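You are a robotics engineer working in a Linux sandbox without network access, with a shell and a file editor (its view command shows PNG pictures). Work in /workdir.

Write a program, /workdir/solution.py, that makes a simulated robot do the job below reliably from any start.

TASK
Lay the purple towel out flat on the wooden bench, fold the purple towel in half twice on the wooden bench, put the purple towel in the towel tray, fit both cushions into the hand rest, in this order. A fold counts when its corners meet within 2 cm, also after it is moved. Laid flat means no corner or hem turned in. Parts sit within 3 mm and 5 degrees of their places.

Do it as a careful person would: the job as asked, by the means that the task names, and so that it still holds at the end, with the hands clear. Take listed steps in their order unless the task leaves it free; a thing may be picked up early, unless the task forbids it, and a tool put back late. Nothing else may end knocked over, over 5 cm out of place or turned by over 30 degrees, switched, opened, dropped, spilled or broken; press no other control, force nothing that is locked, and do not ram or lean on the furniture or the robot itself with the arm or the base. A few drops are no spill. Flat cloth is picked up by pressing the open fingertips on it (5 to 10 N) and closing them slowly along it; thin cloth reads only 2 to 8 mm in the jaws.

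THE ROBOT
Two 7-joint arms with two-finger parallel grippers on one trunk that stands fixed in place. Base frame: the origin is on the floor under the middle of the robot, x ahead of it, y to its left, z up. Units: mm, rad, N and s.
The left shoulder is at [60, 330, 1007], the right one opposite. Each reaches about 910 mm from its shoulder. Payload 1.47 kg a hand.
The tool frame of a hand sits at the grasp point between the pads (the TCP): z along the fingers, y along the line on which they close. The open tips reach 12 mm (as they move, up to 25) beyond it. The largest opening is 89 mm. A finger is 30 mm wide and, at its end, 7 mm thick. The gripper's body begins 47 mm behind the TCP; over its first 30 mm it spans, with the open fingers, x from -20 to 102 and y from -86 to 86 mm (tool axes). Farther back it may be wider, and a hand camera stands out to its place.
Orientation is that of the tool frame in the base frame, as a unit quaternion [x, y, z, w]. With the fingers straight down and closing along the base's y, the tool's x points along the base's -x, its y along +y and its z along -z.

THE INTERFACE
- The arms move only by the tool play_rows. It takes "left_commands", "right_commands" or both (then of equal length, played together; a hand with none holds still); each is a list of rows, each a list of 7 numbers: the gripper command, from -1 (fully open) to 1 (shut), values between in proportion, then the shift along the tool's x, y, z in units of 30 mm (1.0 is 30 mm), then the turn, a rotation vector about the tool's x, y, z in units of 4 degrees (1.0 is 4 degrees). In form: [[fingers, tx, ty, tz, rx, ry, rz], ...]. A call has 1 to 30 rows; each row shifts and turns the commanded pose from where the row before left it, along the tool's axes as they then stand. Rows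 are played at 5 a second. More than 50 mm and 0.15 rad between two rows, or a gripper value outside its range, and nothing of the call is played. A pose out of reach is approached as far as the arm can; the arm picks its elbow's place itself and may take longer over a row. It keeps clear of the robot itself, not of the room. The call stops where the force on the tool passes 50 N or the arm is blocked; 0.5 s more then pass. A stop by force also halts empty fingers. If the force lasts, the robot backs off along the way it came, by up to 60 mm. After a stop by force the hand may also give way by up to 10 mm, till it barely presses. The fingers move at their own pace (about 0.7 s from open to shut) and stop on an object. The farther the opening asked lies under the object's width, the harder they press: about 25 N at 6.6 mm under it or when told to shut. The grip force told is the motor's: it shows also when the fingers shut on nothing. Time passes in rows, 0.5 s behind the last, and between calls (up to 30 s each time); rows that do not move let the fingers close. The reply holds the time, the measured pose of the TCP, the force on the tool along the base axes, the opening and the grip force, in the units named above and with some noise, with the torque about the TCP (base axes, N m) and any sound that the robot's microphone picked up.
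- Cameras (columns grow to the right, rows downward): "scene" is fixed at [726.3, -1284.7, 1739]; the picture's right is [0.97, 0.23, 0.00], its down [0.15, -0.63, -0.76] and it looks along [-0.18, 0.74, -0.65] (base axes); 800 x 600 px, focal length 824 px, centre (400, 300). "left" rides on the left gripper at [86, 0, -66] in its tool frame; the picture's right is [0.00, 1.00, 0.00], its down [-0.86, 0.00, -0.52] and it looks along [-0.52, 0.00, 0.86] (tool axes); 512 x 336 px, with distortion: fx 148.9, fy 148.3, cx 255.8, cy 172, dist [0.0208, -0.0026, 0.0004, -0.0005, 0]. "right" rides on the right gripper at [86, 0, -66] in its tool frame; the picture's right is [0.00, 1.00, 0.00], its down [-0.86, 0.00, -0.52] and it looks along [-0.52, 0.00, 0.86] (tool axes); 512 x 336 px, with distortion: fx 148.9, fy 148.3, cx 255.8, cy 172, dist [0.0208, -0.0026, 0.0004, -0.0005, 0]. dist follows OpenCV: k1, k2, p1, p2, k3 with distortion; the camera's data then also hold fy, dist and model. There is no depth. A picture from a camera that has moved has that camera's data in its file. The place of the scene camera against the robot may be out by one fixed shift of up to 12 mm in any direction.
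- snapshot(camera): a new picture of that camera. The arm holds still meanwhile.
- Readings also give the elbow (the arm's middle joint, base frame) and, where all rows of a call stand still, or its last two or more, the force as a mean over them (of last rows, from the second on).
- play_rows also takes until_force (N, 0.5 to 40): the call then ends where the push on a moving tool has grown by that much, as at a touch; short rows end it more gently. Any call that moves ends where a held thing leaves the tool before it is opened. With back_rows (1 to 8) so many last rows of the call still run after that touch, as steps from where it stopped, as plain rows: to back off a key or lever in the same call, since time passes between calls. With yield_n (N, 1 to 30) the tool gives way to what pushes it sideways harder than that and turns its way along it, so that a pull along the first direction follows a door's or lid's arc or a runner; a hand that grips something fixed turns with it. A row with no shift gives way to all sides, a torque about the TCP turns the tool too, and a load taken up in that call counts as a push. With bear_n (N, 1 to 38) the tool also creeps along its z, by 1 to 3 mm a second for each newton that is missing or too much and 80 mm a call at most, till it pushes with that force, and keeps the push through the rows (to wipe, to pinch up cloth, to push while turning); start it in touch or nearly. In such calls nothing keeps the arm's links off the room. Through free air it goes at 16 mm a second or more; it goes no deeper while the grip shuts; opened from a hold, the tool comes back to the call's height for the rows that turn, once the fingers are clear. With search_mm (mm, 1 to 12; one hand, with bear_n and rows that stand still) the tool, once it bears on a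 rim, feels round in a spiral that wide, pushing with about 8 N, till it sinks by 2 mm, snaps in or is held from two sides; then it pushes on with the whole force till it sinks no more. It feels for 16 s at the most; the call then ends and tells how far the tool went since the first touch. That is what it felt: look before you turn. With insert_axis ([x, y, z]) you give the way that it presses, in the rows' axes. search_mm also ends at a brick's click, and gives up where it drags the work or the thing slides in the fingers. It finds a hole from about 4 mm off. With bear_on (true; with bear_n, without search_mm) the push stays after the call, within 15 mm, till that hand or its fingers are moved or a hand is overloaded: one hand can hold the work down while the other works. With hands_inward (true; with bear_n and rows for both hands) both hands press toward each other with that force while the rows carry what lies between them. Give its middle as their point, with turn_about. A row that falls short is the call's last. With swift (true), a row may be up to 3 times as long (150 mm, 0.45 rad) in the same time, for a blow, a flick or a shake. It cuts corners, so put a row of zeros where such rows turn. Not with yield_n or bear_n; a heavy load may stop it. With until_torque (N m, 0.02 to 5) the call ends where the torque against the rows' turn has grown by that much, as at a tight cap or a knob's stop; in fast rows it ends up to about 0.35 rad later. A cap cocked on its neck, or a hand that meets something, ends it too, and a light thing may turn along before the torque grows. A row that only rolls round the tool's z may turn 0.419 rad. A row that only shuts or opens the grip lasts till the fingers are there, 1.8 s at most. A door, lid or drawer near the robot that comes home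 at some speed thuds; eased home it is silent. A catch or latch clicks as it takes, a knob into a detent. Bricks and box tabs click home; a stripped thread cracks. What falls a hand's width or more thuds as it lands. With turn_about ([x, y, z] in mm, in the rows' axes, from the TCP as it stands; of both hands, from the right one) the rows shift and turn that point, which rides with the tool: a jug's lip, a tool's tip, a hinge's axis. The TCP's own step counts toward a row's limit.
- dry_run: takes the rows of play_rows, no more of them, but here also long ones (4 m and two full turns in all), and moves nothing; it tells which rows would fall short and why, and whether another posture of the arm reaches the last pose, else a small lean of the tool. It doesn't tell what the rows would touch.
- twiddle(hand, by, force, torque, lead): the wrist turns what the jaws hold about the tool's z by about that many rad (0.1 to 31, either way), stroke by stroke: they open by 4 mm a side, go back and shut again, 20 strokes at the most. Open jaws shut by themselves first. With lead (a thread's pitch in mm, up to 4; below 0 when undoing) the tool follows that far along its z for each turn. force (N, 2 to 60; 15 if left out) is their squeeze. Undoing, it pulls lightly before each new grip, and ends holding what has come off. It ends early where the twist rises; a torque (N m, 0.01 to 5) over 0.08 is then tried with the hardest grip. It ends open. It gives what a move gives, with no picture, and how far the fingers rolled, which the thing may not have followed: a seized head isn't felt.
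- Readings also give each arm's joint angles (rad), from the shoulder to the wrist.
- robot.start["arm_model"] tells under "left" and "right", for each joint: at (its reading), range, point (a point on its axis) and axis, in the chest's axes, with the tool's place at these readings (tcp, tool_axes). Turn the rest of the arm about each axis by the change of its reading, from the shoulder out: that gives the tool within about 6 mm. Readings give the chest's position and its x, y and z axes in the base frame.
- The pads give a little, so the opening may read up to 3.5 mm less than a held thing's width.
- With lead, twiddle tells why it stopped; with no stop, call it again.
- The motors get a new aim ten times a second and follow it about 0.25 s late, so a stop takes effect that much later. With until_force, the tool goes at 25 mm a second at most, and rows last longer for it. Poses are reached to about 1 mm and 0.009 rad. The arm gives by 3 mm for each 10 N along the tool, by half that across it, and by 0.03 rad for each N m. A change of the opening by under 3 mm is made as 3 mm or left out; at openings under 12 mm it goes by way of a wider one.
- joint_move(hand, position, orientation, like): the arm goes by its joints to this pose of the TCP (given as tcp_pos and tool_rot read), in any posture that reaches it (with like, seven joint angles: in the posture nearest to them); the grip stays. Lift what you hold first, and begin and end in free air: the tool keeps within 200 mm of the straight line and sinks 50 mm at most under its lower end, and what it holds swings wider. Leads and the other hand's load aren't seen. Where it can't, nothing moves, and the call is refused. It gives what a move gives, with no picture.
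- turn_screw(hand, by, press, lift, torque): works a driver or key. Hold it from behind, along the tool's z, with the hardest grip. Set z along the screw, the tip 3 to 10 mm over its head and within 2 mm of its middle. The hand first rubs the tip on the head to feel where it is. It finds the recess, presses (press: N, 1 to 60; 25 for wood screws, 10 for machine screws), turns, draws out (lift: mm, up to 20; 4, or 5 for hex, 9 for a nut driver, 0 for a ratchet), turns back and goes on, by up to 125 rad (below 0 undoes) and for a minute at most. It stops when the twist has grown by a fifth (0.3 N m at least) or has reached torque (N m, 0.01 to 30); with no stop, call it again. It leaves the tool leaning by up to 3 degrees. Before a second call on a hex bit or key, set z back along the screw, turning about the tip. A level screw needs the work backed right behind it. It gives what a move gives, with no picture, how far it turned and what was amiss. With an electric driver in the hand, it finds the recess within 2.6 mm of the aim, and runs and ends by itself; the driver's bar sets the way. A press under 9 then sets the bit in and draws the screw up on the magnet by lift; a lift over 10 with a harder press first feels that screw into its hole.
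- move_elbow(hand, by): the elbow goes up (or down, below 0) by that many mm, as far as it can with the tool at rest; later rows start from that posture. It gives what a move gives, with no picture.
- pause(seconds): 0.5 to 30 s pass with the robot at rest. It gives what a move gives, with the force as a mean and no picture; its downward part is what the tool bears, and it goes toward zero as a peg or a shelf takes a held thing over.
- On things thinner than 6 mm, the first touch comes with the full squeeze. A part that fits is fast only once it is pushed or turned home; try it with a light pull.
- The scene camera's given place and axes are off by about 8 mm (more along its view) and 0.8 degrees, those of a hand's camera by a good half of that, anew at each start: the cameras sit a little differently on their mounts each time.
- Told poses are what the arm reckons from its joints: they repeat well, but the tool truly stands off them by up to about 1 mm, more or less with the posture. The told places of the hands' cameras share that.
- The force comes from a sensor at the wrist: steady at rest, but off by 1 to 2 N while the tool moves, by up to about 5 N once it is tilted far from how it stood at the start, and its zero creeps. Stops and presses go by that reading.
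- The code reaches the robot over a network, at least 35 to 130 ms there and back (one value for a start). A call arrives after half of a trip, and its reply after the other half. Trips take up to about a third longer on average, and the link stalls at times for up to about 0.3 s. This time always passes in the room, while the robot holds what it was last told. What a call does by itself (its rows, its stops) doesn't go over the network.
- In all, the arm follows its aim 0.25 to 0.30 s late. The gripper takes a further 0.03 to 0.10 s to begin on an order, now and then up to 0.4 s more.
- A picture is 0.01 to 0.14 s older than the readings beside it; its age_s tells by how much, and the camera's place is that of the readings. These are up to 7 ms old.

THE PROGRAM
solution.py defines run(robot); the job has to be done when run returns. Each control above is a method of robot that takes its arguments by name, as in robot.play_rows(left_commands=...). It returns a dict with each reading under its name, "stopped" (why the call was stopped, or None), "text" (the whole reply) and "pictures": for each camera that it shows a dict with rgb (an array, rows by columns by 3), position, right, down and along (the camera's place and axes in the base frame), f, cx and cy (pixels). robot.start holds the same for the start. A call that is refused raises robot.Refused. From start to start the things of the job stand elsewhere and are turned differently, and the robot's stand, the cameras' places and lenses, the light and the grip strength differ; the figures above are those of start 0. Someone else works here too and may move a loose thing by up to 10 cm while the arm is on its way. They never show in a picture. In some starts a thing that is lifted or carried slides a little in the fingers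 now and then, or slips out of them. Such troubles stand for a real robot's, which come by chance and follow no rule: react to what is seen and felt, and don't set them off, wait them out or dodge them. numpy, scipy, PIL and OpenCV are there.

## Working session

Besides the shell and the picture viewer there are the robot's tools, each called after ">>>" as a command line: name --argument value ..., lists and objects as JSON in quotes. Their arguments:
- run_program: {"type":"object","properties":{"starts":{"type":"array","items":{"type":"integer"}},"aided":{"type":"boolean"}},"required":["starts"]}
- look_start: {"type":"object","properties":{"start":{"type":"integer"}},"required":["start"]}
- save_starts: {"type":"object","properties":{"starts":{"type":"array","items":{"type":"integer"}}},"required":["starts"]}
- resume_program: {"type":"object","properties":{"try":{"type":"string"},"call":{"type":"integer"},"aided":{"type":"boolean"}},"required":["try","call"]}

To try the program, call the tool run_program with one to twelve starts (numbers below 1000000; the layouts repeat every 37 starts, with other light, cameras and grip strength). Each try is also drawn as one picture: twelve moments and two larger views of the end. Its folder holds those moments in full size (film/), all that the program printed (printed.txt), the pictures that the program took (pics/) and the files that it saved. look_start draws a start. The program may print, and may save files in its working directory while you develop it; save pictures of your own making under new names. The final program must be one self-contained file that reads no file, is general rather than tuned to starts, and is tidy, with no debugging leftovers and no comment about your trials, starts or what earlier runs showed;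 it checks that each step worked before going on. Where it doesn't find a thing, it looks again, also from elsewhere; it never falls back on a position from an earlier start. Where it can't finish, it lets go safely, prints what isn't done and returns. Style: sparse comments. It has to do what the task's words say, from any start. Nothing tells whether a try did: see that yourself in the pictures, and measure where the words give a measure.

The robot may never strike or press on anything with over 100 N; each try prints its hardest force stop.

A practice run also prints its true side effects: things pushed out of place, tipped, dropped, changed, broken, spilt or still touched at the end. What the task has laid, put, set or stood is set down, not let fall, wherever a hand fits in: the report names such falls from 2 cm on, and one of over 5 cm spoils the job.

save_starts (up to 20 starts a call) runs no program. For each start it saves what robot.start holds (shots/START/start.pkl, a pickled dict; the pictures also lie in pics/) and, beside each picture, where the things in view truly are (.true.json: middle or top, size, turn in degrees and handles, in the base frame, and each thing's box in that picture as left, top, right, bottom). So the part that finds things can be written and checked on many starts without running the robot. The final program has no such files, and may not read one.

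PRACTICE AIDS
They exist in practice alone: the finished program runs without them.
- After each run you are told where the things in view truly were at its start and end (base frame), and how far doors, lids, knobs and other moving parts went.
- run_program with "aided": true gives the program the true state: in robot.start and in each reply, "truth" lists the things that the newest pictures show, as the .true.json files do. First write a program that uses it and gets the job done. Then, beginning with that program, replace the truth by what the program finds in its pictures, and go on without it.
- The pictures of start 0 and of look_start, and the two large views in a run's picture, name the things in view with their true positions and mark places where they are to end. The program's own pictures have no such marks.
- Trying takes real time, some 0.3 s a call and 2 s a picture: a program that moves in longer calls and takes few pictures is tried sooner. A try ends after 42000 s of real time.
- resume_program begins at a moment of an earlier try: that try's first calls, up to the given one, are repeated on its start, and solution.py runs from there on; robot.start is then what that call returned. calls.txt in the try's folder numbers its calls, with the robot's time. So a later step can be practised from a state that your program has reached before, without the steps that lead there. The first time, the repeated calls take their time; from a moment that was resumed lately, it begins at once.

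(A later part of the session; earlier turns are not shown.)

```bash
cd /workdir && cat src/g_cloth.py
```

```text
class Bite:
    """A pinch at the cloth's edge: the inner finger stands depth inside it, the outer one just off it."""

    def __init__(self, edge, inward, depth, lean=0.0):
        self.still, self.lean = inward, inward * lean
        self.opening = depth + 11
        self.start = edge + inward * (depth - self.opening / 2)
        self.spot = edge + inward * (depth - 2)
        self.turn = bearing(inward) + 90

    def astride(self, tip, depth):
        """Sets the fingers down on both sides of a tip instead."""
        self.start = self.spot = tip.point - depth * tip.out
        self.still, self.turn = np.zeros(2), self.turn - 90


class Cloth:
    """Finds the towel and lays it out flat."""

    def __init__(self, cell):
        self.cell = cell
        self.middle = np.array([460.0, 200.0])
        self.tray = None
        self.held_at = []
        self.missed = []
        self.heaped = True
        self.spreads = []

    def look(self, layers=1):
        cell, height = self.cell, 380 if layers == 1 else 300
        for _ in range(5):
            aim = np.clip(self.middle, (420, -550), (600, 200))
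            towel = towel_in(cell.look(HANDS[int(aim[1] < -130)], aim, height), cell.top + 5 * layers, self.tray)
            if towel is None:
                self.middle, height = np.array([500.0, -400 if aim[1] > -130 else 100]), 400
                continue
            self.middle = (towel.line.min(0) + towel.line.max(0)) / 2
            if (np.abs(np.clip(self.middle, (420, -550), (600, 200)) - aim) < (60, 170)).all():
                note_towel(towel)  # dev
                return towel
        raise Unfinished("the towel is not in sight")

    def pinch(self, bites, layers=1):
        """Presses the open fingertips on the cloth and sweeps its edge up; lets go again unless every hand holds some."""
        cell, sides = self.cell, {hand: bite.still for hand, bite in bites.items()}
        for hand, bite in bites.items():
            cell.jaws[hand] = opening = bite.opening
        if cell.travel({hand: cell.over(b.start, 8 + 4 * layers + 0.4 * norm(b.lean), b.turn, b.lean) for hand, b in bites.items()}):
            cell.grip(bites, *[opening] * 5, bear_n=5 + 2 * layers)
            note("press")  # dev
            close_up(bites, "press", layers)  # dev
            cell.sweep(sides, opening, 0, bear_n=5 + 2 * layers)
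            note("shut")  # dev
            close_up(bites, "shut", layers)  # dev
        missed = [bite.spot for hand, bite in bites.items() if not 5 * layers - 3 < cell.width(hand) < 25]
        self.missed = self.missed[-3:] + missed if missed else []
        if missed:
            self.let_go(sides)
        return not missed

    def holds(self, hands):
        return all(self.cell.width(hand) > 1.2 for hand in hands)

    def let_go(self, sides):
        """Opens away from the side on which the cloth lies."""
        self.cell.sweep(sides, min(map(self.cell.width, sides)), 50)
        note("opened")  # dev
        self.cell.shift(sides, [0, 0, 75], 26)
        note("released")  # dev

    def misses(self, tip):
        return sum(norm(tip.point - 25 * tip.out - spot) < 25 for spot in self.missed)

    def strain(self, hand, tip):
        """How much the arm falls short of a tip with its fingers upright."""
        return max(12 - slack(hand, self.cell.over(tip.point - 13 * tip.out, 106, 0)), 0)

    def reaches(self, hand, tip):
        return self.strain(hand, tip) < 42

    def bite(self, hand, tip):
        """A narrow tip is taken astride, and so is one that the hand has to lean toward; a miss changes the way."""
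        bite = Bite(tip.point, -tip.out, 45)
        bite.lean = self.cell.stretched(hand, bite.start, 106, 0)[4:]
        narrow, far = tip.grade < 0.3 and tip.angle < 82, bite.lean @ tip.out > 4
        if tip.slant == 45 and (narrow or far) != (self.misses(tip) % 2 == 1):
            bite.astride(tip, 13 if narrow else 18)
        return bite

    def lane(self, hand):
        """The two ends of the stretch along which one hand trails the towel."""
        y = self.cell.place[1]
        return np.array([[460, 240], [470, y - 200]] if hand == "left" else [[460, y - 200], [480, 70]])

    def drag(self, towel, tip):
        """Pulls the heap out along the bench by one tip; anything else is hung out by it first."""
        cell, hand = self.cell, "left" if self.reaches("left", tip) and tip.point[1] > -235 else "right"
        bite, (origin, goal) = self.bite(hand, tip), self.lane(hand)
        direct = self.heaped and hand == "left" and min(towel.middle[1], bite.spot[1]) > goal[1] + 150
        pull = unit(goal - (towel.middle if direct else origin))
        swing = wrap(bearing(pull) - bearing(tip.out))
        bite.turn += wrist_turns({hand: [(bite.spot, bite.turn), (goal, bite.turn + swing)]})[hand]
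        note("drag", hand, bite.spot, goal, round(bite.turn), round(swing), bite.still.any(), direct)  # dev
        self.held_at, self.spreads = [], []
        if not self.pinch({hand: bite}):
            return
        if direct:
            way = [(bite.spot + 0.15 * (goal - bite.spot), 60, 0.3), (goal - 40 * pull, 60, 1), (goal, 10, 1)]
            cell.move({hand: [cell.stretched(hand, p, z, bite.turn + swing * part) for p, z, part in way]}, 35)
        else:
            above = [460, np.clip(towel.middle[1], -150, 240) if hand == "left" else min(towel.middle[1], -50)]
            askew = -np.sign(bite.turn + swing - heading(hand, origin)) * P.get("askew", 0)
            cell.move({hand: cell.stretched(hand, above, 400, bite.turn + (swing + askew) / 2)}, 35)
            self.trail(hand, bite.turn + swing, askew)
        note("dragged")  # dev
        self.heaped = False
        self.held_at = [cell.at(hand)[:2] + pull * 20] if self.holds([hand]) and tip.grade > 0.3 else []
        self.middle = goal - 170 * pull
        self.let_go({hand: -pull * norm(bite.still)})

    def trail(self, hand, turn, askew=0.0):
        """Lets the towel hang free from one hand, then lays it down across the bench; laid askew, it hides fewer corners."""
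        origin, goal = self.lane(hand)
        way = [(1, 490, 1), (1, 455, 1), (0.35, 175, 1), (0.1, 70, 0.3), (0, 10, 0)]
        if self.holds([hand]):
            self.cell.move({hand: [self.cell.stretched(hand, goal + back * (origin - goal), height, turn + askew * part)
                                   for back, height, part in way]}, 35)

    def spread(self, towel, tips, length):
        """Lifts a hem by two places, pulls it taut and lays the towel down away from the robot."""
        cell, tips, drop = self.cell, dict(zip(HANDS, tips)), LONG + SHORT - length
        # Held by a short hem, the towel is laid aslant, so that both hands can get at a long one next.
        angle, end = (0, cell.place + (110, 0)) if length == LONG else (20, np.array([755, 76 + cell.place[1] / 3]))
        flips = (towel.middle - tips["left"].point) @ across(tips["left"].point - tips["right"].point) < 0
        bites, swings, stations = {hand: self.bite(hand, tip) for hand, tip in tips.items()}, {}, {}
        span = min(norm(bites["left"].spot - bites["right"].spot) + 5, length - 65)
        for hand, side in SIDE.items():
            tip, bite = tips[hand], bites[hand]
            out = angle + side * (180 - tip.slant if flips else tip.slant)
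            swings[hand] = wrap(out - bearing(tip.out)) + side * 2 * tip.slant * flips
            way = cell.place + side * span / 2 * ray(angle + 90) - bite.spot
            stations[hand] = [(bite.spot + way * part, bite.turn + swings[hand] * part) for part in (0, 0.5, 1)]
        for hand, extra in wrist_turns(stations).items():
            bites[hand].turn += extra
        note("spread", [(b.spot, round(b.turn), round(swings[h]), b.still.any(), tips[h].slant) for h, b in bites.items()], length, flips)  # dev
        self.held_at, self.spreads = [], self.spreads + [length]
        if not self.pinch(bites):
            return

        def through(span, *stations, **options):
            cell.move({hand: [cell.stretched(hand, end + turned(np.array([-back, aside + side * span / 2]), angle), height,
                                             bites[hand].turn + swings[hand] * part, -ray(angle) * max(height - 35, 0) / 11)
                              for back, aside, height, part in stations] for hand, side in SIDE.items()}, **options)
            return self.holds(HANDS)

        # A hem held by one corner only is drawn toward that corner, so that its loose end trails out.
        toward = np.sign(tips["left"].slant - tips["right"].slant)
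        last = np.clip(end[1] + toward * (LONG - 50 - span) / 2, -span / 2 - 10, span / 2 + 10) - end[1] if toward else 0
        first = last - 90 * toward
        held = through(span, (drop + 40, first, drop + 10, 0.8), step=40)
        note("lifted")  # dev
        held = held and through(span + 40 if toward else length - 35, (drop + 40, first, drop + 10, 0.8), step=5, until_force=3)
        note("taut")  # dev
        span = norm(cell.at("left")[:2] - cell.at("right")[:2]) - 6
        if held:
            through(span, (drop + 30, first, drop - 30, 0.9), (75, last - 30 * toward, 35, 1), (0, last, 11, 1), step=25)
        note("laid")  # dev
        self.middle = cell.place
        holding = [hand for hand in HANDS if self.holds([hand])]
        if len(holding) == 1 and cell.at(holding[0])[2] > cell.top + 90:
            hand, other = holding[0], HANDS[holding[0] == "left"]
            cell.jaws[other] = OPEN
            cell.move({other: cell.parked(other)})
            self.trail(hand, cell.at(hand)[3])
            return self.let_go({hand: np.subtract(*self.lane(hand))})
        outward = {hand: ray(angle + side * tips[hand].slant) for hand, side in SIDE.items()}
        self.held_at = [cell.at(hand)[:2] + 25 * outward[hand] for hand in holding if tips[hand].slant == 45]
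        self.let_go({hand: -outward[hand] * norm(bites[hand].still) for hand in HANDS})

    def just_held(self, tip):
        return max([1 - norm(tip.point - p) / 150 for p in self.held_at if norm(tip.point - p) < 45], default=0)

    def trust(self, tip):
        return max(tip.grade, 0.4 * self.just_held(tip)) * 0.7 ** self.misses(tip)

    def edges(self, towel):
        """Pairs of places on one hem, with that hem's length and how much a spread by them promises."""
        for a in (tip for tip in towel.tips if tip.sure > 0.3):
            for b, length in product(towel.tips, (LONG, SHORT)):
                gap, seen = norm(a.point - b.point), a.runs[a.side(length)]
                at_fold = abs(seen - gap) < 25 and seen < length - 30 and b.grade < 0.4
                if 0.65 * length < gap < length + 15 and not at_fold:
                    worth = 1 if length == LONG else 0.1 if self.spreads[-1:] == [SHORT] else 0.6
                    likely = max(self.trust(b), 0.5 * (seen > length - 30 and b.angle < 140) * 0.7 ** self.misses(b))
                    if b.sure > 0.3 and (a.white == b.white) != (length == SHORT):
                        likely *= 0.3
                    facing = a.points_at(b, length, 28) * (1 - b.sure * (1 - b.points_at(a, length, 35)))
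                    yield a, b, length, worth * self.trust(a) * likely * facing * min(gap / (length - 30), 1) ** 2
            if 250 < a.runs[a.long] < LONG - 15:
                b = a.hem_end(towel.line, LONG if towel.area > 0.65 * LONG * SHORT else 225)
                gap = norm(a.point - b.point)
                yield a, b, LONG, self.trust(a) * 0.7 ** self.misses(b) * (gap > 215) * (0.04 + gap / 1700)

    def best_edge(self, towel):
        best, choice = 0.07, None
        for a, b, length, score in self.edges(towel):
            for tips in ((a, b), (b, a)):
                room = elbow_room(*(tip.point - 30 * tip.out for tip in tips))
                merit = score * (1 - max(map(self.strain, HANDS, tips)) / 100)
                if merit > best and room > 140 and all(map(self.reaches, HANDS, tips)):
                    best, choice = merit, (tips, length)
        return choice

    def best_tip(self, towel):
        def merit(tip):
            if self.heaped and towel.area < 0.33 * LONG * SHORT:
                return (0.3 * tip.grade + (tip.point - towel.middle) @ ray(-15) / 100) * 0.7 ** self.misses(tip)
            return self.trust(tip) * (1 - 0.5 * self.just_held(tip)) + norm(tip.point - towel.middle) / 1000 * 0.7 ** self.misses(tip)
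        tips = [tip for tip in towel.tips if any(self.reaches(hand, tip) for hand in HANDS)]
        if not tips:
            raise Unfinished("the towel is out of reach")
        return max(tips, key=merit)

    def open_up(self, towel):
        """One step toward flat; after several spreads in vain the towel is hung out by a corner."""
        edge = len(self.spreads) < 6 and self.best_edge(towel)
        if edge:
            self.spread(towel, *edge)
        else:
            self.drag(towel, self.best_tip(towel))
```

```bash
cd /workdir && cat src/z_run.py src/f_cell.py && cat dev/build.py dev/hooks.py dev/e21.py
```

```text
def run(robot):
    cell, undone = Cell(robot), ["the towel is not folded twice and in its tray", "the cushions are not both in the hand rest"]
    try:
        cell.survey()
        tray = Folder(cell).stow()
        undone.pop(0)
        Fitter(cell, tray).fit()
    except (Unfinished, robot.Refused) as reason:
        print(f"Stopped ({reason}): {', and '.join(undone)}.")
    cell.withdraw()


OVERVIEWS = [(690, -430), (500, -480), (760, -250), (680, -640), (520, -220)]


class Unfinished(Exception):
    pass


class Cell(Arms):
    """The arms with their cameras, over the bench."""

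    def __init__(self, robot):
        super().__init__(robot)
        self.mount = {hand: calibrate(robot.start["pictures"][hand]) for hand in HANDS}
        self.top = 750.0
        self.place = np.array([565.0, 50.0])

    def picture(self, hand):
        return View(self.robot.snapshot(camera=hand)["pictures"][hand], self.mount[hand])

    def over(self, xy, height, turn, lean=(0, 0)):
        """Pose with the shut fingertips at this height over the bench."""
        at = pose(raised(xy, self.top + height), turn, lean)
        return shifted(at, -frame(at)[:, 2] * tip_length(0))

    def stretched(self, hand, xy, height, turn, lean=(0, 0)):
        """Like over, but leaning away from the shoulder as far as it takes to get there."""
        way = heading(hand, xy)
        turn = np.clip(turn, way - 160, way + 160)
        poses = [self.over(xy, height + 0.3 * more, turn, lean + ray(way) * more) for more in range(0, 50, 3)]
        return next((at for at in poses if slack(hand, at) > 12), poses[-1])

    def viewpoint(self, hand, xy, height):
        """Pose from which the camera takes in the bench round a spot, with the arm neither folded nor stretched."""
        def tilted(tilt):
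            at = pose(np.zeros(3), 0, (tilt, 0))
            ahead = height * np.tan(np.radians(max(12 - tilt, 0)))
            return shifted(at, raised(xy + (ahead, 0), self.top + height) - frame(at) @ LENS)

        def strain(at):
            return abs(at[4] - 12) + max(400 - norm(wrist(hand, at)[:2]), 0) + max(10 - slack(hand, at), 0)

        at = min(map(tilted, range(-12, 34, 3)), key=strain)
        while slack(hand, at) < 5:
            at = shifted(at, np.outer([-10, 0, 1.5], ray(heading(hand, at))).ravel())
        return at

    def parked(self, hand):
        return pose([450, 290, self.top + 420], 0, (0, 20)) if hand == "left" else pose([450, -500, self.top + 380], 0)

    def travel(self, goals, clear=130):
        """Goes to the goals by a way above all that stands on the bench; a hand with no goal parks."""
        goals = {hand: goals.get(hand, self.parked(hand)) for hand in HANDS}
        rise, across_to = {}, {}
        for hand, goal in goals.items():
            rise[hand], across_to[hand] = self.at(hand), goal.copy()
            for at in (rise[hand], across_to[hand]):
                at[2] = max(at[2], self.top + clear)
        if max(rise[hand][2] - self.at(hand)[2] for hand in HANDS) > 10:
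            self.move(rise)
        for hand in HANDS:
            self.raise_elbow(hand)
        if not self.move(across_to):
            return False
        for hand in HANDS:
            self.raise_elbow(hand)
        down = {hand: goal for hand, goal in goals.items() if goal[2] < across_to[hand][2]}
        return not down or self.move(down)

    def look(self, hand, xy, height):
        self.jaws = {hand: OPEN for hand in HANDS}
        self.travel({hand: self.viewpoint(hand, np.asarray(xy, float), height)})
        return self.picture(hand)

    def locate(self, finder, name, height, hint=None):
        """Looks for a thing, from elsewhere if need be, until it is seen lying right under the camera."""
        spots = list(OVERVIEWS)
        for _ in range(len(spots) + 6):
            if hint is None and not spots:
                break
            view = self.look("right", spots.pop(0), 360) if hint is None else self.look("right", hint, height)
            box = finder(view, self.top)
            if box is not None and hint is not None and norm(box.middle - hint) < 12:
                return box, view
            hint = None if box is None else box.middle
        raise Unfinished(f"the {name} is not in sight")

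    def survey(self):
        """Feels the bench's height at a bare spot, and chooses the place for the towel clear of the other things."""
        view = self.look("right", (560, -200), 370)
        plan = Plan(view, (330, -600), (800, 300), self.top + 15, 3.0)
        room = ndimage.distance_transform_edt(np.pad(closed(plan.wood, 2), 1))[1:-1, 1:-1] * plan.cell
        merit = 5 * np.minimum(room, 80) - norm(plan.xy - (510, -130))
        spot = plan.xy[np.unravel_index(merit.argmax(), merit.shape)]
        self.jaws["right"] = 0
        self.travel({"right": self.over(spot, 70, 0)})
        if self.move({"right": self.over(spot, -75, 0)}, 5, until_force=5):
            raise Unfinished("the bench was not felt")
        self.grip(["right"], *[0] * 5, bear_n=5)
        self.top = self.at("right")[2] - tip_length(0)
        note("survey", spot, round(self.top, 2))  # dev
        note("touch")  # dev
        things = opened(plan.grey | plan.pink | plan.gold, 2) & ~grown(opened(plan.purple, 1), 10) & (plan.xy[..., 1] < 0)
        edge = max([plan.xy[blob][:, 1].max() for blob in blobs(things, 100)], default=-200)
        self.place[1] = np.clip(edge + 270, 35, 110)
        note("place", self.place, edge)  # dev

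    def withdraw(self):
        """Sets down whatever is still held and parks both hands."""
        for hand in HANDS:
            if self.width(hand) > self.jaws[hand] + 1.2:
                self.move({hand: self.stretched(hand, self.at(hand)[:2], 5, self.at(hand)[3])}, 5, until_force=4)
                self.grip([hand], min(self.width(hand) + 25, OPEN))
        self.travel({})
import sys,glob,re
# usage: build.py [devfile ...]   (none: final)
src=''.join(open(f).read() for f in sorted(glob.glob('/workdir/src/[a-z]_*.py')))
if len(sys.argv)>1:
    src+='\n\n'+open('/workdir/dev/hooks.py').read()
    for f in sys.argv[1:]:
        if f!='-': src+='\n\n'+open(f).read()
else:
    src=''.join(l for l in src.splitlines(True) if not l.rstrip().endswith('# dev'))
compile(src,'solution.py','exec')
open('/workdir/solution.py','w').write(src)
print(len(src.splitlines()),'lines')
import pickle, time, builtins, traceback
LOG = open('log.txt', 'a', buffering=1)
np.set_printoptions(precision=1, suppress=True, linewidth=220, legacy='1.25')
DEV = {'cell': None, 'n': 0, 'calls': 0, 't0': time.time()}
def log(*a): builtins.print(*a, file=LOG)
def thing(name):
    return [o for o in DEV.get('truth') or [] if o['name'] == name]
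def tw():
    t = thing('purple towel')
    return 'T %s open %.2f top %d' % (np.array(t[0]['own_corners']).astype(int).tolist(), t[0]['lies_open'], t[0]['top_z']) if t else ''
def note(tag, *a):
    c = DEV['cell']
    if a:
        log('*', tag, *a); return
    log('[%d] %s t=%.1f wall=%d' % (DEV['calls'], tag, c.state.get('time_s', 0), time.time() - DEV['t0']),
        *['%s %s sw%d F%s w%.1f g%.0f' % (h[0], c.at(h), c.swivel(h), c.read(h, 'contact_force'), c.width(h), c.read(h, 'gripper_force')) for h in HANDS if c.at(h)[2] < 950 or c.jaws[h] < 20])
    if P.get('things'): log('      ', things())
    elif tw(): log('      ', tw())
def things():
    R = thing('hand rest')
    if R: DEV['rest'] = R[0]
    R = DEV.get('rest')
    if not R: return 'Q'
    c = np.array(R['centre'][:2])
    return 'Q rest %s %s t%s ' % (R['centre'], R['yaw'], R['tilt']) + ' '.join('c%s %s t%s rel%s' % (o['centre'], o['yaw'], o['tilt'], turned(np.array(o['centre'][:2]) - c, -R['yaw'])) for o in thing('cushion'))
def keep_pic(name):
    DEV['k'] = DEV.get('k', 0) + 1
    keep('p%02d_%s' % (DEV['k'], name), (DEV['pic'], DEV.get('truth'), DEV['mount']))
def keep(name, obj):
    pickle.dump(obj, open(name + '.pkl', 'wb'))
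def note_towel(t):
    DEV['n'] += 1
    keep('v%02d' % DEV['n'], (DEV['pic'], DEV.get('truth'), DEV['mount']))
    log('[%d] look v%02d area %.2f' % (DEV['calls'], DEV['n'], t.area / 112000), [(tp.point.astype(int).tolist(), round(float(tp.grade), 2)) for tp in t.tips])
    if tw(): log('      ', tw())
class Spy:
    def __init__(s, robot):
        s._r = robot; s.start = robot.start; s.Refused = robot.Refused
        DEV['truth'] = robot.start.get('truth')
    def __getattr__(s, name):
        f = getattr(s._r, name)
        def call(**k):
            r = f(**k); DEV['calls'] += 1
            if r.get('truth'): DEV['truth'] = r['truth']
            if r.get('left_elbow') is not None and r['left_elbow'][1] > 345 and DEV['calls'] > 2: log('   TXT[%d] elbow' % DEV['calls'], np.array(r['left_elbow']), np.array(r['left_tcp_pos']), np.degrees(r['left_joint angles']))
            if name == 'snapshot':
                DEV['pic'] = r['pictures'][k['camera']]
                DEV['mount'] = DEV['cell'].mount.get(k['camera']) if DEV['cell'] else None
            else:
                extra = [l[:200] for l in r['text'].split('\n') if l and not l.startswith(('time_s', 'left_', 'right_', 'chest', 'left joints', 'right joints', 'hardest press', 'stops so far'))]
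                extra = [e if 'as much as was asked' not in e else 'touch' for e in extra]
                extra = [e for e in extra if name != 'move_elbow' or 'out of reach' not in e]
                if extra: log('   TXT[%d]' % DEV['calls'], extra)
            return r
        return call
_init = Cell.__init__
def _cell_init(self, robot):
    DEV['cell'] = self
    resumed = robot.start.get('time_s', 1) != 0
    if resumed:
        first = pickle.load(open('/workdir/shots/%d/start.pkl' % START, 'rb'))
        robot.start['pictures'] = first['pictures']; robot.start['arm_model'] = first['arm_model']
        if not robot.start.get('truth'): robot.start['truth'] = robot.snapshot(camera='scene').get('truth')
    _init(self, Spy(robot))
    if resumed:
        self.jaws = {h: (self.width(h) if self.width(h) > 12 else 0) for h in HANDS}
        self.jaws = {h: (OPEN if w > 86 else w) for h, w in self.jaws.items()}
    log('mount', self.mount)
    keep('mount', self.mount)
Cell.__init__ = _cell_init
def shot(cam, name):
    r = DEV['cell'].robot.snapshot(camera=cam)
    keep(name, (r['pictures'][cam], DEV.get('truth'), DEV['cell'].mount.get(cam)))

def corners(): return np.array(thing('purple towel')[0]['own_corners'])
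import os
START=int(os.getcwd().split('start')[-1].split('_')[0])
P={}

def crn(tag=''):
    shot('scene', 'tmp'); C = corners().astype(float); D = norm(C[:, None, :2] - C[:, :2])
    log('R', tag, 'spread %.0f rel %s z %s' % (D.max(), (C - C[C[:, 2].argmin()])[:, :2].astype(int).tolist(), (C[:, 2] - 740).astype(int).tolist()), 'at', C.mean(0)[:2])
def snap(cam, name):
    from PIL import Image
    r = DEV['cell'].robot.snapshot(camera=cam); DEV['s'] = DEV.get('s', 0) + 1
    Image.fromarray(r['pictures'][cam]['rgb']).save('s%02d_%s.png' % (DEV['s'], name))
def close_up(hands, tag, layers):
    if sys._getframe(1).f_code.co_name == 'fold' or sys._getframe(2).f_code.co_name == 'fold':
        for h in hands:
            DEV['cell'].picture(h); DEV['c'] = DEV.get('c', 0) + 1
            keep('c%02d_%s%d%s' % (DEV['c'], tag, layers, h[0]), (DEV['pic'], DEV.get('truth'), DEV['mount'], DEV['cell'].at(h)))
import sys
_carry = Folder.carry
def trial(self, towel, corners):
    DEV['carry'] = 1; log('V', P.get('depth'), P.get('aside'))
    try:
        return _carry(self, towel, corners)
    finally:
        DEV['carry'] = 0
Folder.carry = trial
_look = Cloth.look
def timed(self, *a):
    if self.cell.state['time_s'] > LIMIT and not DEV.get('carry'): raise Unfinished('time')
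    return _look(self, *a)
Cloth.look = timed
_fit = Fitter.fit
def fit(self):
    P['things'] = 1; _fit(self); log('FITTED')
Fitter.fit = fit
_run = run
def run(robot):
    log('place', P)
    try:
        _run(robot)
    except Exception:
        log(traceback.format_exc())
    note('end')
LIMIT = 700
```

```bash
cd /workdir && cat src/d_arms.py && sed -n '/def carry/,/def stow/p' /tmp/h_fold_tow.py && cat dev/e22.py
```

```text
def pose(point, turn, lean=(0, 0)):
    """TCP, bearing of the camera side, and the fingers' lean from straight down (degrees toward x and y)."""
    return np.r_[point, turn, lean].astype(float)


def frame(at):
    lean = Rotation.from_rotvec([at[5], -at[4], 0], degrees=True)
    return (lean * Rotation.from_euler("xz", [180, at[3]], degrees=True)).as_matrix()


def shifted(at, by):
    return at + np.r_[by, np.zeros(6 - len(by))]


def tip_length(opening):
    return float(np.interp(opening, [0, 20, 40, 60, 89], [24.4, 25, 24, 20.9, 12.1]))


def heading(hand, point):
    return bearing(np.asarray(point)[:2] - SHOULDER[hand][:2])


def wrist_turn(hand, point, turn, period=180, near=None):
    """The equivalent turn that is nearest to the middle of the wrist's range."""
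    near = heading(hand, point) if near is None else near
    return near + wrap(turn - near, period)


def hand_gap(p, t, q, u):
    """How far apart two hands stay, seen from above, at these points and turns."""
    discs, radii = np.array([[0, 0], [78, 0], [0, 35], [0, -35]]), np.array([48, 36, 30, 30])
    return (norm((p + turned(discs, t))[:, None] - q - turned(discs, u)) - radii - radii[:, None]).min()


def wrist_turns(grips):
    """Half turns to add to each hand's (point, turn) stations, to spare the wrists and keep the hands apart."""
    def strain(extra):
        ways = [[(np.asarray(p), t + e) for p, t in way] for way, e in zip(grips.values(), extra)]
        rolls = [[abs(t - heading(hand, p)) for p, t in way] for hand, way in zip(grips, ways)]
        cost = sum(max(roll) + 10 * max(max(roll) - 125, 0) + 100 * max(roll[0] - 160, 0) for roll in rolls)
        return cost + sum(30 * max(40 - hand_gap(*a, *b), 0) for a, b in (zip(*ways) if len(ways) == 2 else ()))
    return dict(zip(grips, min(product(range(-540, 541, 180), repeat=len(grips)), key=strain)))


def wrist(hand, at):
    """The wrist's place, seen from the shoulder."""
    return at[:3] - 247 * frame(at)[:, 2] - SHOULDER[hand]


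def slack(hand, at):
    """How much of the arm's length is left at this pose."""
    axis, reach = frame(at)[:, 2], wrist(hand, at)
    along = reach @ axis
    return 630 - np.hypot(along, norm(reach - along * axis) - 76)


def twist(hand, angles):
    """How far the upper arm is turned from its best set, which keeps the left elbow off the wall; a tenth of a wrist roll goes into it."""
    return angles[2] - 0.1 * angles[6] - (0.3 if hand == "left" else 0)


def elbow_room(left, right):
    """How far apart the arms stay, seen from above, with the hands at these spots."""
    lines = [np.linspace(SHOULDER[hand][:2], spot, 40) for hand, spot in zip(HANDS, (left, right))]
    return norm(lines[0][:, None] - lines[1]).min()


class Arms:
    def __init__(self, robot):
        self.robot = robot
        self.state = robot.start
        self.model = robot.start["arm_model"]
        self.jaws = {hand: OPEN for hand in HANDS}

    def read(self, hand, name):
        return np.array(self.state[f"{hand}_{name}"], float)

    def at(self, hand):
        point = self.read(hand, "tcp_pos")
        axes = Rotation.from_quat(self.read(hand, "tool_rot")).as_matrix()
        lean = unit(axes[:2, 2]) * np.degrees(np.arccos(np.clip(-axes[2, 2], -1, 1)))
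        upright = Rotation.from_rotvec([-lean[1], lean[0], 0], degrees=True).as_matrix() @ axes
        roll = np.degrees(self.read(hand, "joint angles")[6]) * (1 if hand == "left" else -1)
        return pose(point, wrist_turn(hand, point, bearing(upright[:, 0]), 360, heading(hand, point) + roll), lean)

    def swivel(self, hand):
        """Degrees by which the elbow has swung out of the arm's upright plane."""
        axis = unit(wrist(hand, self.at(hand)))
        side = unit(np.cross(axis, [0, 0, 1]))
        elbow = self.read(hand, "elbow") - SHOULDER[hand]
        return abs(bearing([elbow @ np.cross(side, axis), elbow @ side]))

    def posture(self, hand, at):
        """Joint angles for a pose with the elbow on top."""
        model = {key: np.array(value) for key, value in self.model[hand].items()}

        def misfit(angles):
            point, axes = model["tcp"], model["tool_axes"].T
            turns = Rotation.from_rotvec(model["axis"] * (angles - model["at"])[:, None]).as_matrix()
            for turn, pivot in zip(turns[::-1], model["point"][::-1]):
                point, axes = turn @ (point - pivot) + pivot, turn @ axes
            return np.r_[point + (0, 0, SHOULDER[hand][2]) - at[:3], 300 * (axes - frame(at)).ravel(), 50 * twist(hand, angles)]

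        side, way = 1 if hand == "left" else -1, heading(hand, at)
        return least_squares(misfit, np.radians([-side * way, 15, 0, 100, 0, 70, side * (at[3] - way)])).x

    def raise_elbow(self, hand):
        """Brings the elbow back on top; for free air only."""
        if self.swivel(hand) > 28 or not -0.14 < twist(hand, self.read(hand, "joint angles")) < 0.3:
            note("raise", hand, round(self.swivel(hand)), round(twist(hand, self.read(hand, "joint angles")), 2))  # dev
            try:
                self.state = self.robot.joint_move(
                    hand=hand, position=self.read(hand, "tcp_pos").tolist(),
                    orientation=self.read(hand, "tool_rot").tolist(), like=self.posture(hand, self.at(hand)).tolist())
            except self.robot.Refused:
                self.state = self.robot.move_elbow(hand=hand, by=250)
                note("refused", hand)  # dev

    def play(self, rows, **options):
        self.state = self.robot.play_rows(**{f"{hand}_commands": rows[hand] for hand in rows}, **options)
        return not self.state["stopped"]

    def row(self, hand, start=None, end=None):
        step = np.zeros(6)
        if start is not None:
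            axes = frame(start)
            step[:3] = axes.T @ (end[:3] - start[:3]) / 30
            step[3:] = Rotation.from_matrix(axes.T @ frame(end)).as_rotvec(degrees=True) / 4
        return [float(np.clip(1 - 2 * self.jaws[hand] / OPEN, -1, 1))] + step.tolist()

    def move(self, ways, step=45, **options):
        """Takes the hands together through their poses; False if something stopped them."""
        ways = {hand: np.vstack([self.at(hand), way]) for hand, way in ways.items()}
        legs = np.abs(np.diff(list(ways.values()), axis=1))
        cost = np.maximum(norm(legs[..., :3]) / step, (legs[..., 3] + norm(legs[..., 4:])) / 7.5).max(0)
        clock = np.r_[0, np.cumsum(np.maximum(np.ceil(cost), 1))]
        ticks = np.arange(clock[-1] + 1)
        ways = {hand: np.stack([np.interp(ticks, clock, c) for c in way.T], -1) for hand, way in ways.items()}
        first = 0
        while first < len(ticks) - 1:
            low = [hand for hand in ways if self.swivel(hand) > 35]
            for hand in low:
                note("swivel", hand, self.swivel(hand), self.at(hand))  # dev
                self.state = self.robot.move_elbow(hand=hand, by=250)
            count = 5 if any(self.swivel(hand) > 35 for hand in low) else 30
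            parts = {hand: way[first:first + count + 1] for hand, way in ways.items()}
            if not self.play({h: [self.row(h, a, b) for a, b in zip(p, p[1:])] for h, p in parts.items()}, **options):
                return False
            first += count
        return True

    def trace(self, ways, openings):
        """One row for each pose, with its own opening."""
        rows = {hand: [] for hand in ways}
        for hand, way in ways.items():
            for start, end, self.jaws[hand] in zip([self.at(hand), *way], way, openings):
                rows[hand].append(self.row(hand, start, end))
        return self.play(rows)

    def shift(self, hands, by, step=45, **options):
        return self.move({hand: shifted(self.at(hand), by) for hand in hands}, step, **options)

    def grip(self, hands, *openings, **options):
        rows = {hand: [] for hand in hands}
        for opening in openings:
            for hand in hands:
                self.jaws[hand] = opening
                rows[hand].append(self.row(hand))
        return self.play(rows, **options)

    def sweep(self, still, start, end, **options):
        """Opens or shuts the jaws step by step, while the finger on the given side stays where it is."""
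        stages = np.linspace(max(start, 4), max(end, 4), 5)
        rows = {}
        for hand, side in still.items():
            at = self.at(hand)
            axis = frame(at)[:, 1]
            step = shifted(at, axis * np.sign(axis[:2] @ side) * (stages[0] - stages[1]) / 2)
            rows[hand] = []
            for k, opening in enumerate([start, *stages[1:-1], end]):
                self.jaws[hand] = opening
                rows[hand].append(self.row(hand, at, step) if k < 4 else self.row(hand))
        return self.play(rows, **options)

    def width(self, hand):
        return float(self.read(hand, "gripper_width"))
    def carry(self, towel, corners):
        """Takes the folded towel by its far side and tows it over the tray's rim; its layers would shift if it hung free."""
        cell, tray, middle, depth = self.cell, self.tray, corners.mean(0), P.get("depth", 54)
        end = corners[2:].mean(0)
        inward, back = unit(middle - end), ray(wrap(tray.turn, 180) + 90)
        pivot, swing = end + inward * depth + unit(corners[2] - corners[3]) * P.get("aside", 0), wrap(bearing(back) - bearing(inward))
        turn = bearing(inward) + 90
        turn += wrist_turns({"right": [(pivot, turn), (tray.middle, turn + swing)]})["right"]
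        openings = np.arange(depth + 16, 19, -6.0)
        firm, light = np.degrees(np.arcsin(np.minimum([[13], [16]] / (openings + 7), 0.57)))
        stations = self.scoop(pivot, inward, turn, openings, cell.top - 1, firm)
        cell.jaws["right"], self.middle = openings[0], middle
        if cell.travel({"right": shifted(stations[0], [0, 0, 45])}) and cell.move({"right": stations[0]}, 9):
            note("down")  # dev
            cell.trace({"right": np.repeat(stations, 2, 0)}, np.repeat(openings, 2))
            cell.grip(["right"], 0)
        note("shut")  # dev
        if not 10.5 < cell.width("right") < 35:
            self.let_go({"right": inward})
            return False

        def towed(place, height, part=1.0):
            # The layers stay put as long as the bend at the fingertips stays the same.
            lean = P.get("tilt", 25) - np.degrees(np.arcsin((height - 8) / (150 - depth)))
            return cell.over(place, height, turn + swing * part, lean * turned(inward, swing * part))

        low, high = P.get("low", 25), P.get("high", 55)
        goal = tray.middle + turned(pivot - middle, swing) - 8 * back
        gate, swing = goal + 193 * back, swing - P.get("over", 10)
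        head = turned(inward, swing)
        bend = [towed(pivot - 20 * inward + 25 * (turned(back, swing * part) - back), low, part) for part in (0, 0.33, 0.67, 1)]
        cell.move({"right": bend}, 15)
        note("turned")  # dev
        cell.move({"right": towed(gate, high)}, 20)
        note("gate")  # dev
        cell.move({"right": towed(goal + 45 * back, high)}, 15)
        note("over")  # dev
        stations = self.scoop(goal, head, turn + swing, openings, cell.top + 6, light)[:1:-1]
        cell.move({"right": stations[0]}, 10)
        self.middle = tray.middle
        note("in")  # dev
        cell.trace({"right": stations}, openings[:1:-1])
        note("opened")  # dev
        cell.shift(["right"], [0, 0, 70], 20)
        note("released")  # dev
        self.tray = tray = cell.locate(tray_in, "towel tray", 300, tray.middle)[0]
        keep_pic("tray")  # dev
        towel = self.look(4)
        note("inside", np.abs(tray.own(towel.line)).max(0) - TRAY[:2] / 2, tray.own(towel.middle))  # dev
        if (np.abs(tray.own(towel.line)) > TRAY[:2] / 2 - 4).any():
            raise Spoilt
        self.check("right", 125, towel.quad()[0][0] + 15 * across(back), np.array([across(back), back]), 4, 19)
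        return True

    def stow(self):
def cycle(self, towel, V):
    cell = self.cell; corners = towel.quad()[0]
    u = unit(corners[1] - corners[0]); inward = -across(u); back = ray(180)
    grab, hang, aside = V['grab'], V['hang'], V['aside']
    pivot = corners[1] - u * (100 - aside) - inward * 61
    swing = wrap(bearing(back) - bearing(inward)); turn = wrist_turn('right', pivot, bearing(inward) + 90)
    while slack('right', cell.over(pivot - 20 * inward, 40, turn, grab * inward)) < 5: grab -= 2
    log('V', V['name'], grab, DEV['nc'])
    openings = np.linspace(OPEN, 28, 11)
    def roll(pivot, inward, turn, floor, pin, final):
        leans = np.degrees(np.arcsin(pin / (openings + 7)))
        first = self.scoop(pivot, inward, turn, openings, floor, leans)
        edge = pivot - inward * 28 * np.cos(np.radians(leans[-1]))
        more = [self.scoop(edge + inward * o * np.cos(np.radians(l)), inward, turn, [o], floor, l)[0]
                for o, l in [*((28, l) for l in np.linspace(leans[-1], final, 6)[1:]), (20, final)]]
        return np.vstack([first, more]), np.r_[openings, [28] * 5, 20]
    stations, gaps = roll(pivot, inward, turn, cell.top - 1, 13, grab)
    cell.jaws['right'] = OPEN
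    cell.travel({'right': shifted(stations[0], [0, 0, 45])}); cell.move({'right': stations[0]}, 9); note('down')
    rep = [2] * 11 + [1] * 6
    cell.trace({'right': np.repeat(stations, rep, 0)}, np.repeat(gaps, rep)); cell.grip(['right'], 0); note('shut')
    if not 10.5 < cell.width('right') < 35: raise Unfinished('scoop')
    goal = np.array([480, cell.place[1] - 70 - aside]); length = V.get('length', 72)
    spot = pivot - inward * 14; high = length + 30 + V.get('more', 0)
    cell.move({'right': [cell.over(spot + inward * b, z, turn, l * inward) for b, z, l in ((14, 60, (grab + hang) / 2), (30, high, hang))]}, 20); note('turned')
    cell.move({'right': cell.over(spot + (0, -120), high, turn + swing - 40, hang * ray(140))}, 25)
    s = np.radians([90, 62, 34, 12]); g = goal - back * V.get('rear', 0)
    arc = [(length + 5, high, hang), *zip(length * (1 - np.cos(s)), 8 + length * np.sin(s), np.clip(90 - np.degrees(s), hang, grab))]
    way = [cell.over(g + back * b, z, turn + swing, l * back) for b, z, l in arc]
    cell.move({'right': way[0]}, 25); note('gate')
    cell.move({'right': way[1:]}, 12); note('over')
    stations, gaps = roll(goal, back, turn + swing, cell.top + 2, 16, max(grab, 30))
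    cell.move({'right': stations[-1]}, 10); note('in')
    cell.trace({'right': stations[:1:-1]}, gaps[:1:-1]); note('opened')
    cell.shift(['right'], [0, 0, 70], 20); note('released')
    self.middle = goal + (0, aside); log('* inside'); log('* check right 4 -')
def carry(self, towel, corners):
    for n in range(CYCLES):
        DEV['nc'] = n; DEV['carry'] = 1
        cycle(self, towel, VAR[(ORDER.index(START) + n) % len(VAR)])
        towel = self.look(4)
        C = np.array(thing('purple towel')[0]['own_corners'], float)
        if norm(C[:, None, :2] - C[:, :2]).max() > 60: break
    raise Unfinished('cycles')
Folder.carry = carry
_look = Cloth.look
def timed(self, *a):
    if self.cell.state['time_s'] > LIMIT and not DEV.get('carry'): raise Unfinished('time')
    return _look(self, *a)
Cloth.look = timed
_locate = Cell.locate
Cell.locate = lambda self, f, name, height, hint=None: (Box((450, -480), 0, TRAY[:2], 22), None)
_run = run
def run(robot):
    P.update(strict=1e9)
    try:
        _run(robot)
    except Exception:
        log(traceback.format_exc())
    note('end')
ORDER = [37, 43, 47, 52, 54, 63, 64, 65, 69, 71, 42, 45]; LIMIT = 250; CYCLES = 5
VAR = [dict(name='A', grab=28, hang=28, aside=38), dict(name='C', grab=50, hang=0, aside=38, rear=8, length=80), dict(name='F', grab=28, hang=28, aside=72, more=35),
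       dict(name='B', grab=28, hang=0, aside=38), dict(name='D', grab=50, hang=28, aside=38, rear=8, length=80), dict(name='E', grab=50, hang=14, aside=72, rear=8, length=80, more=35)]
```

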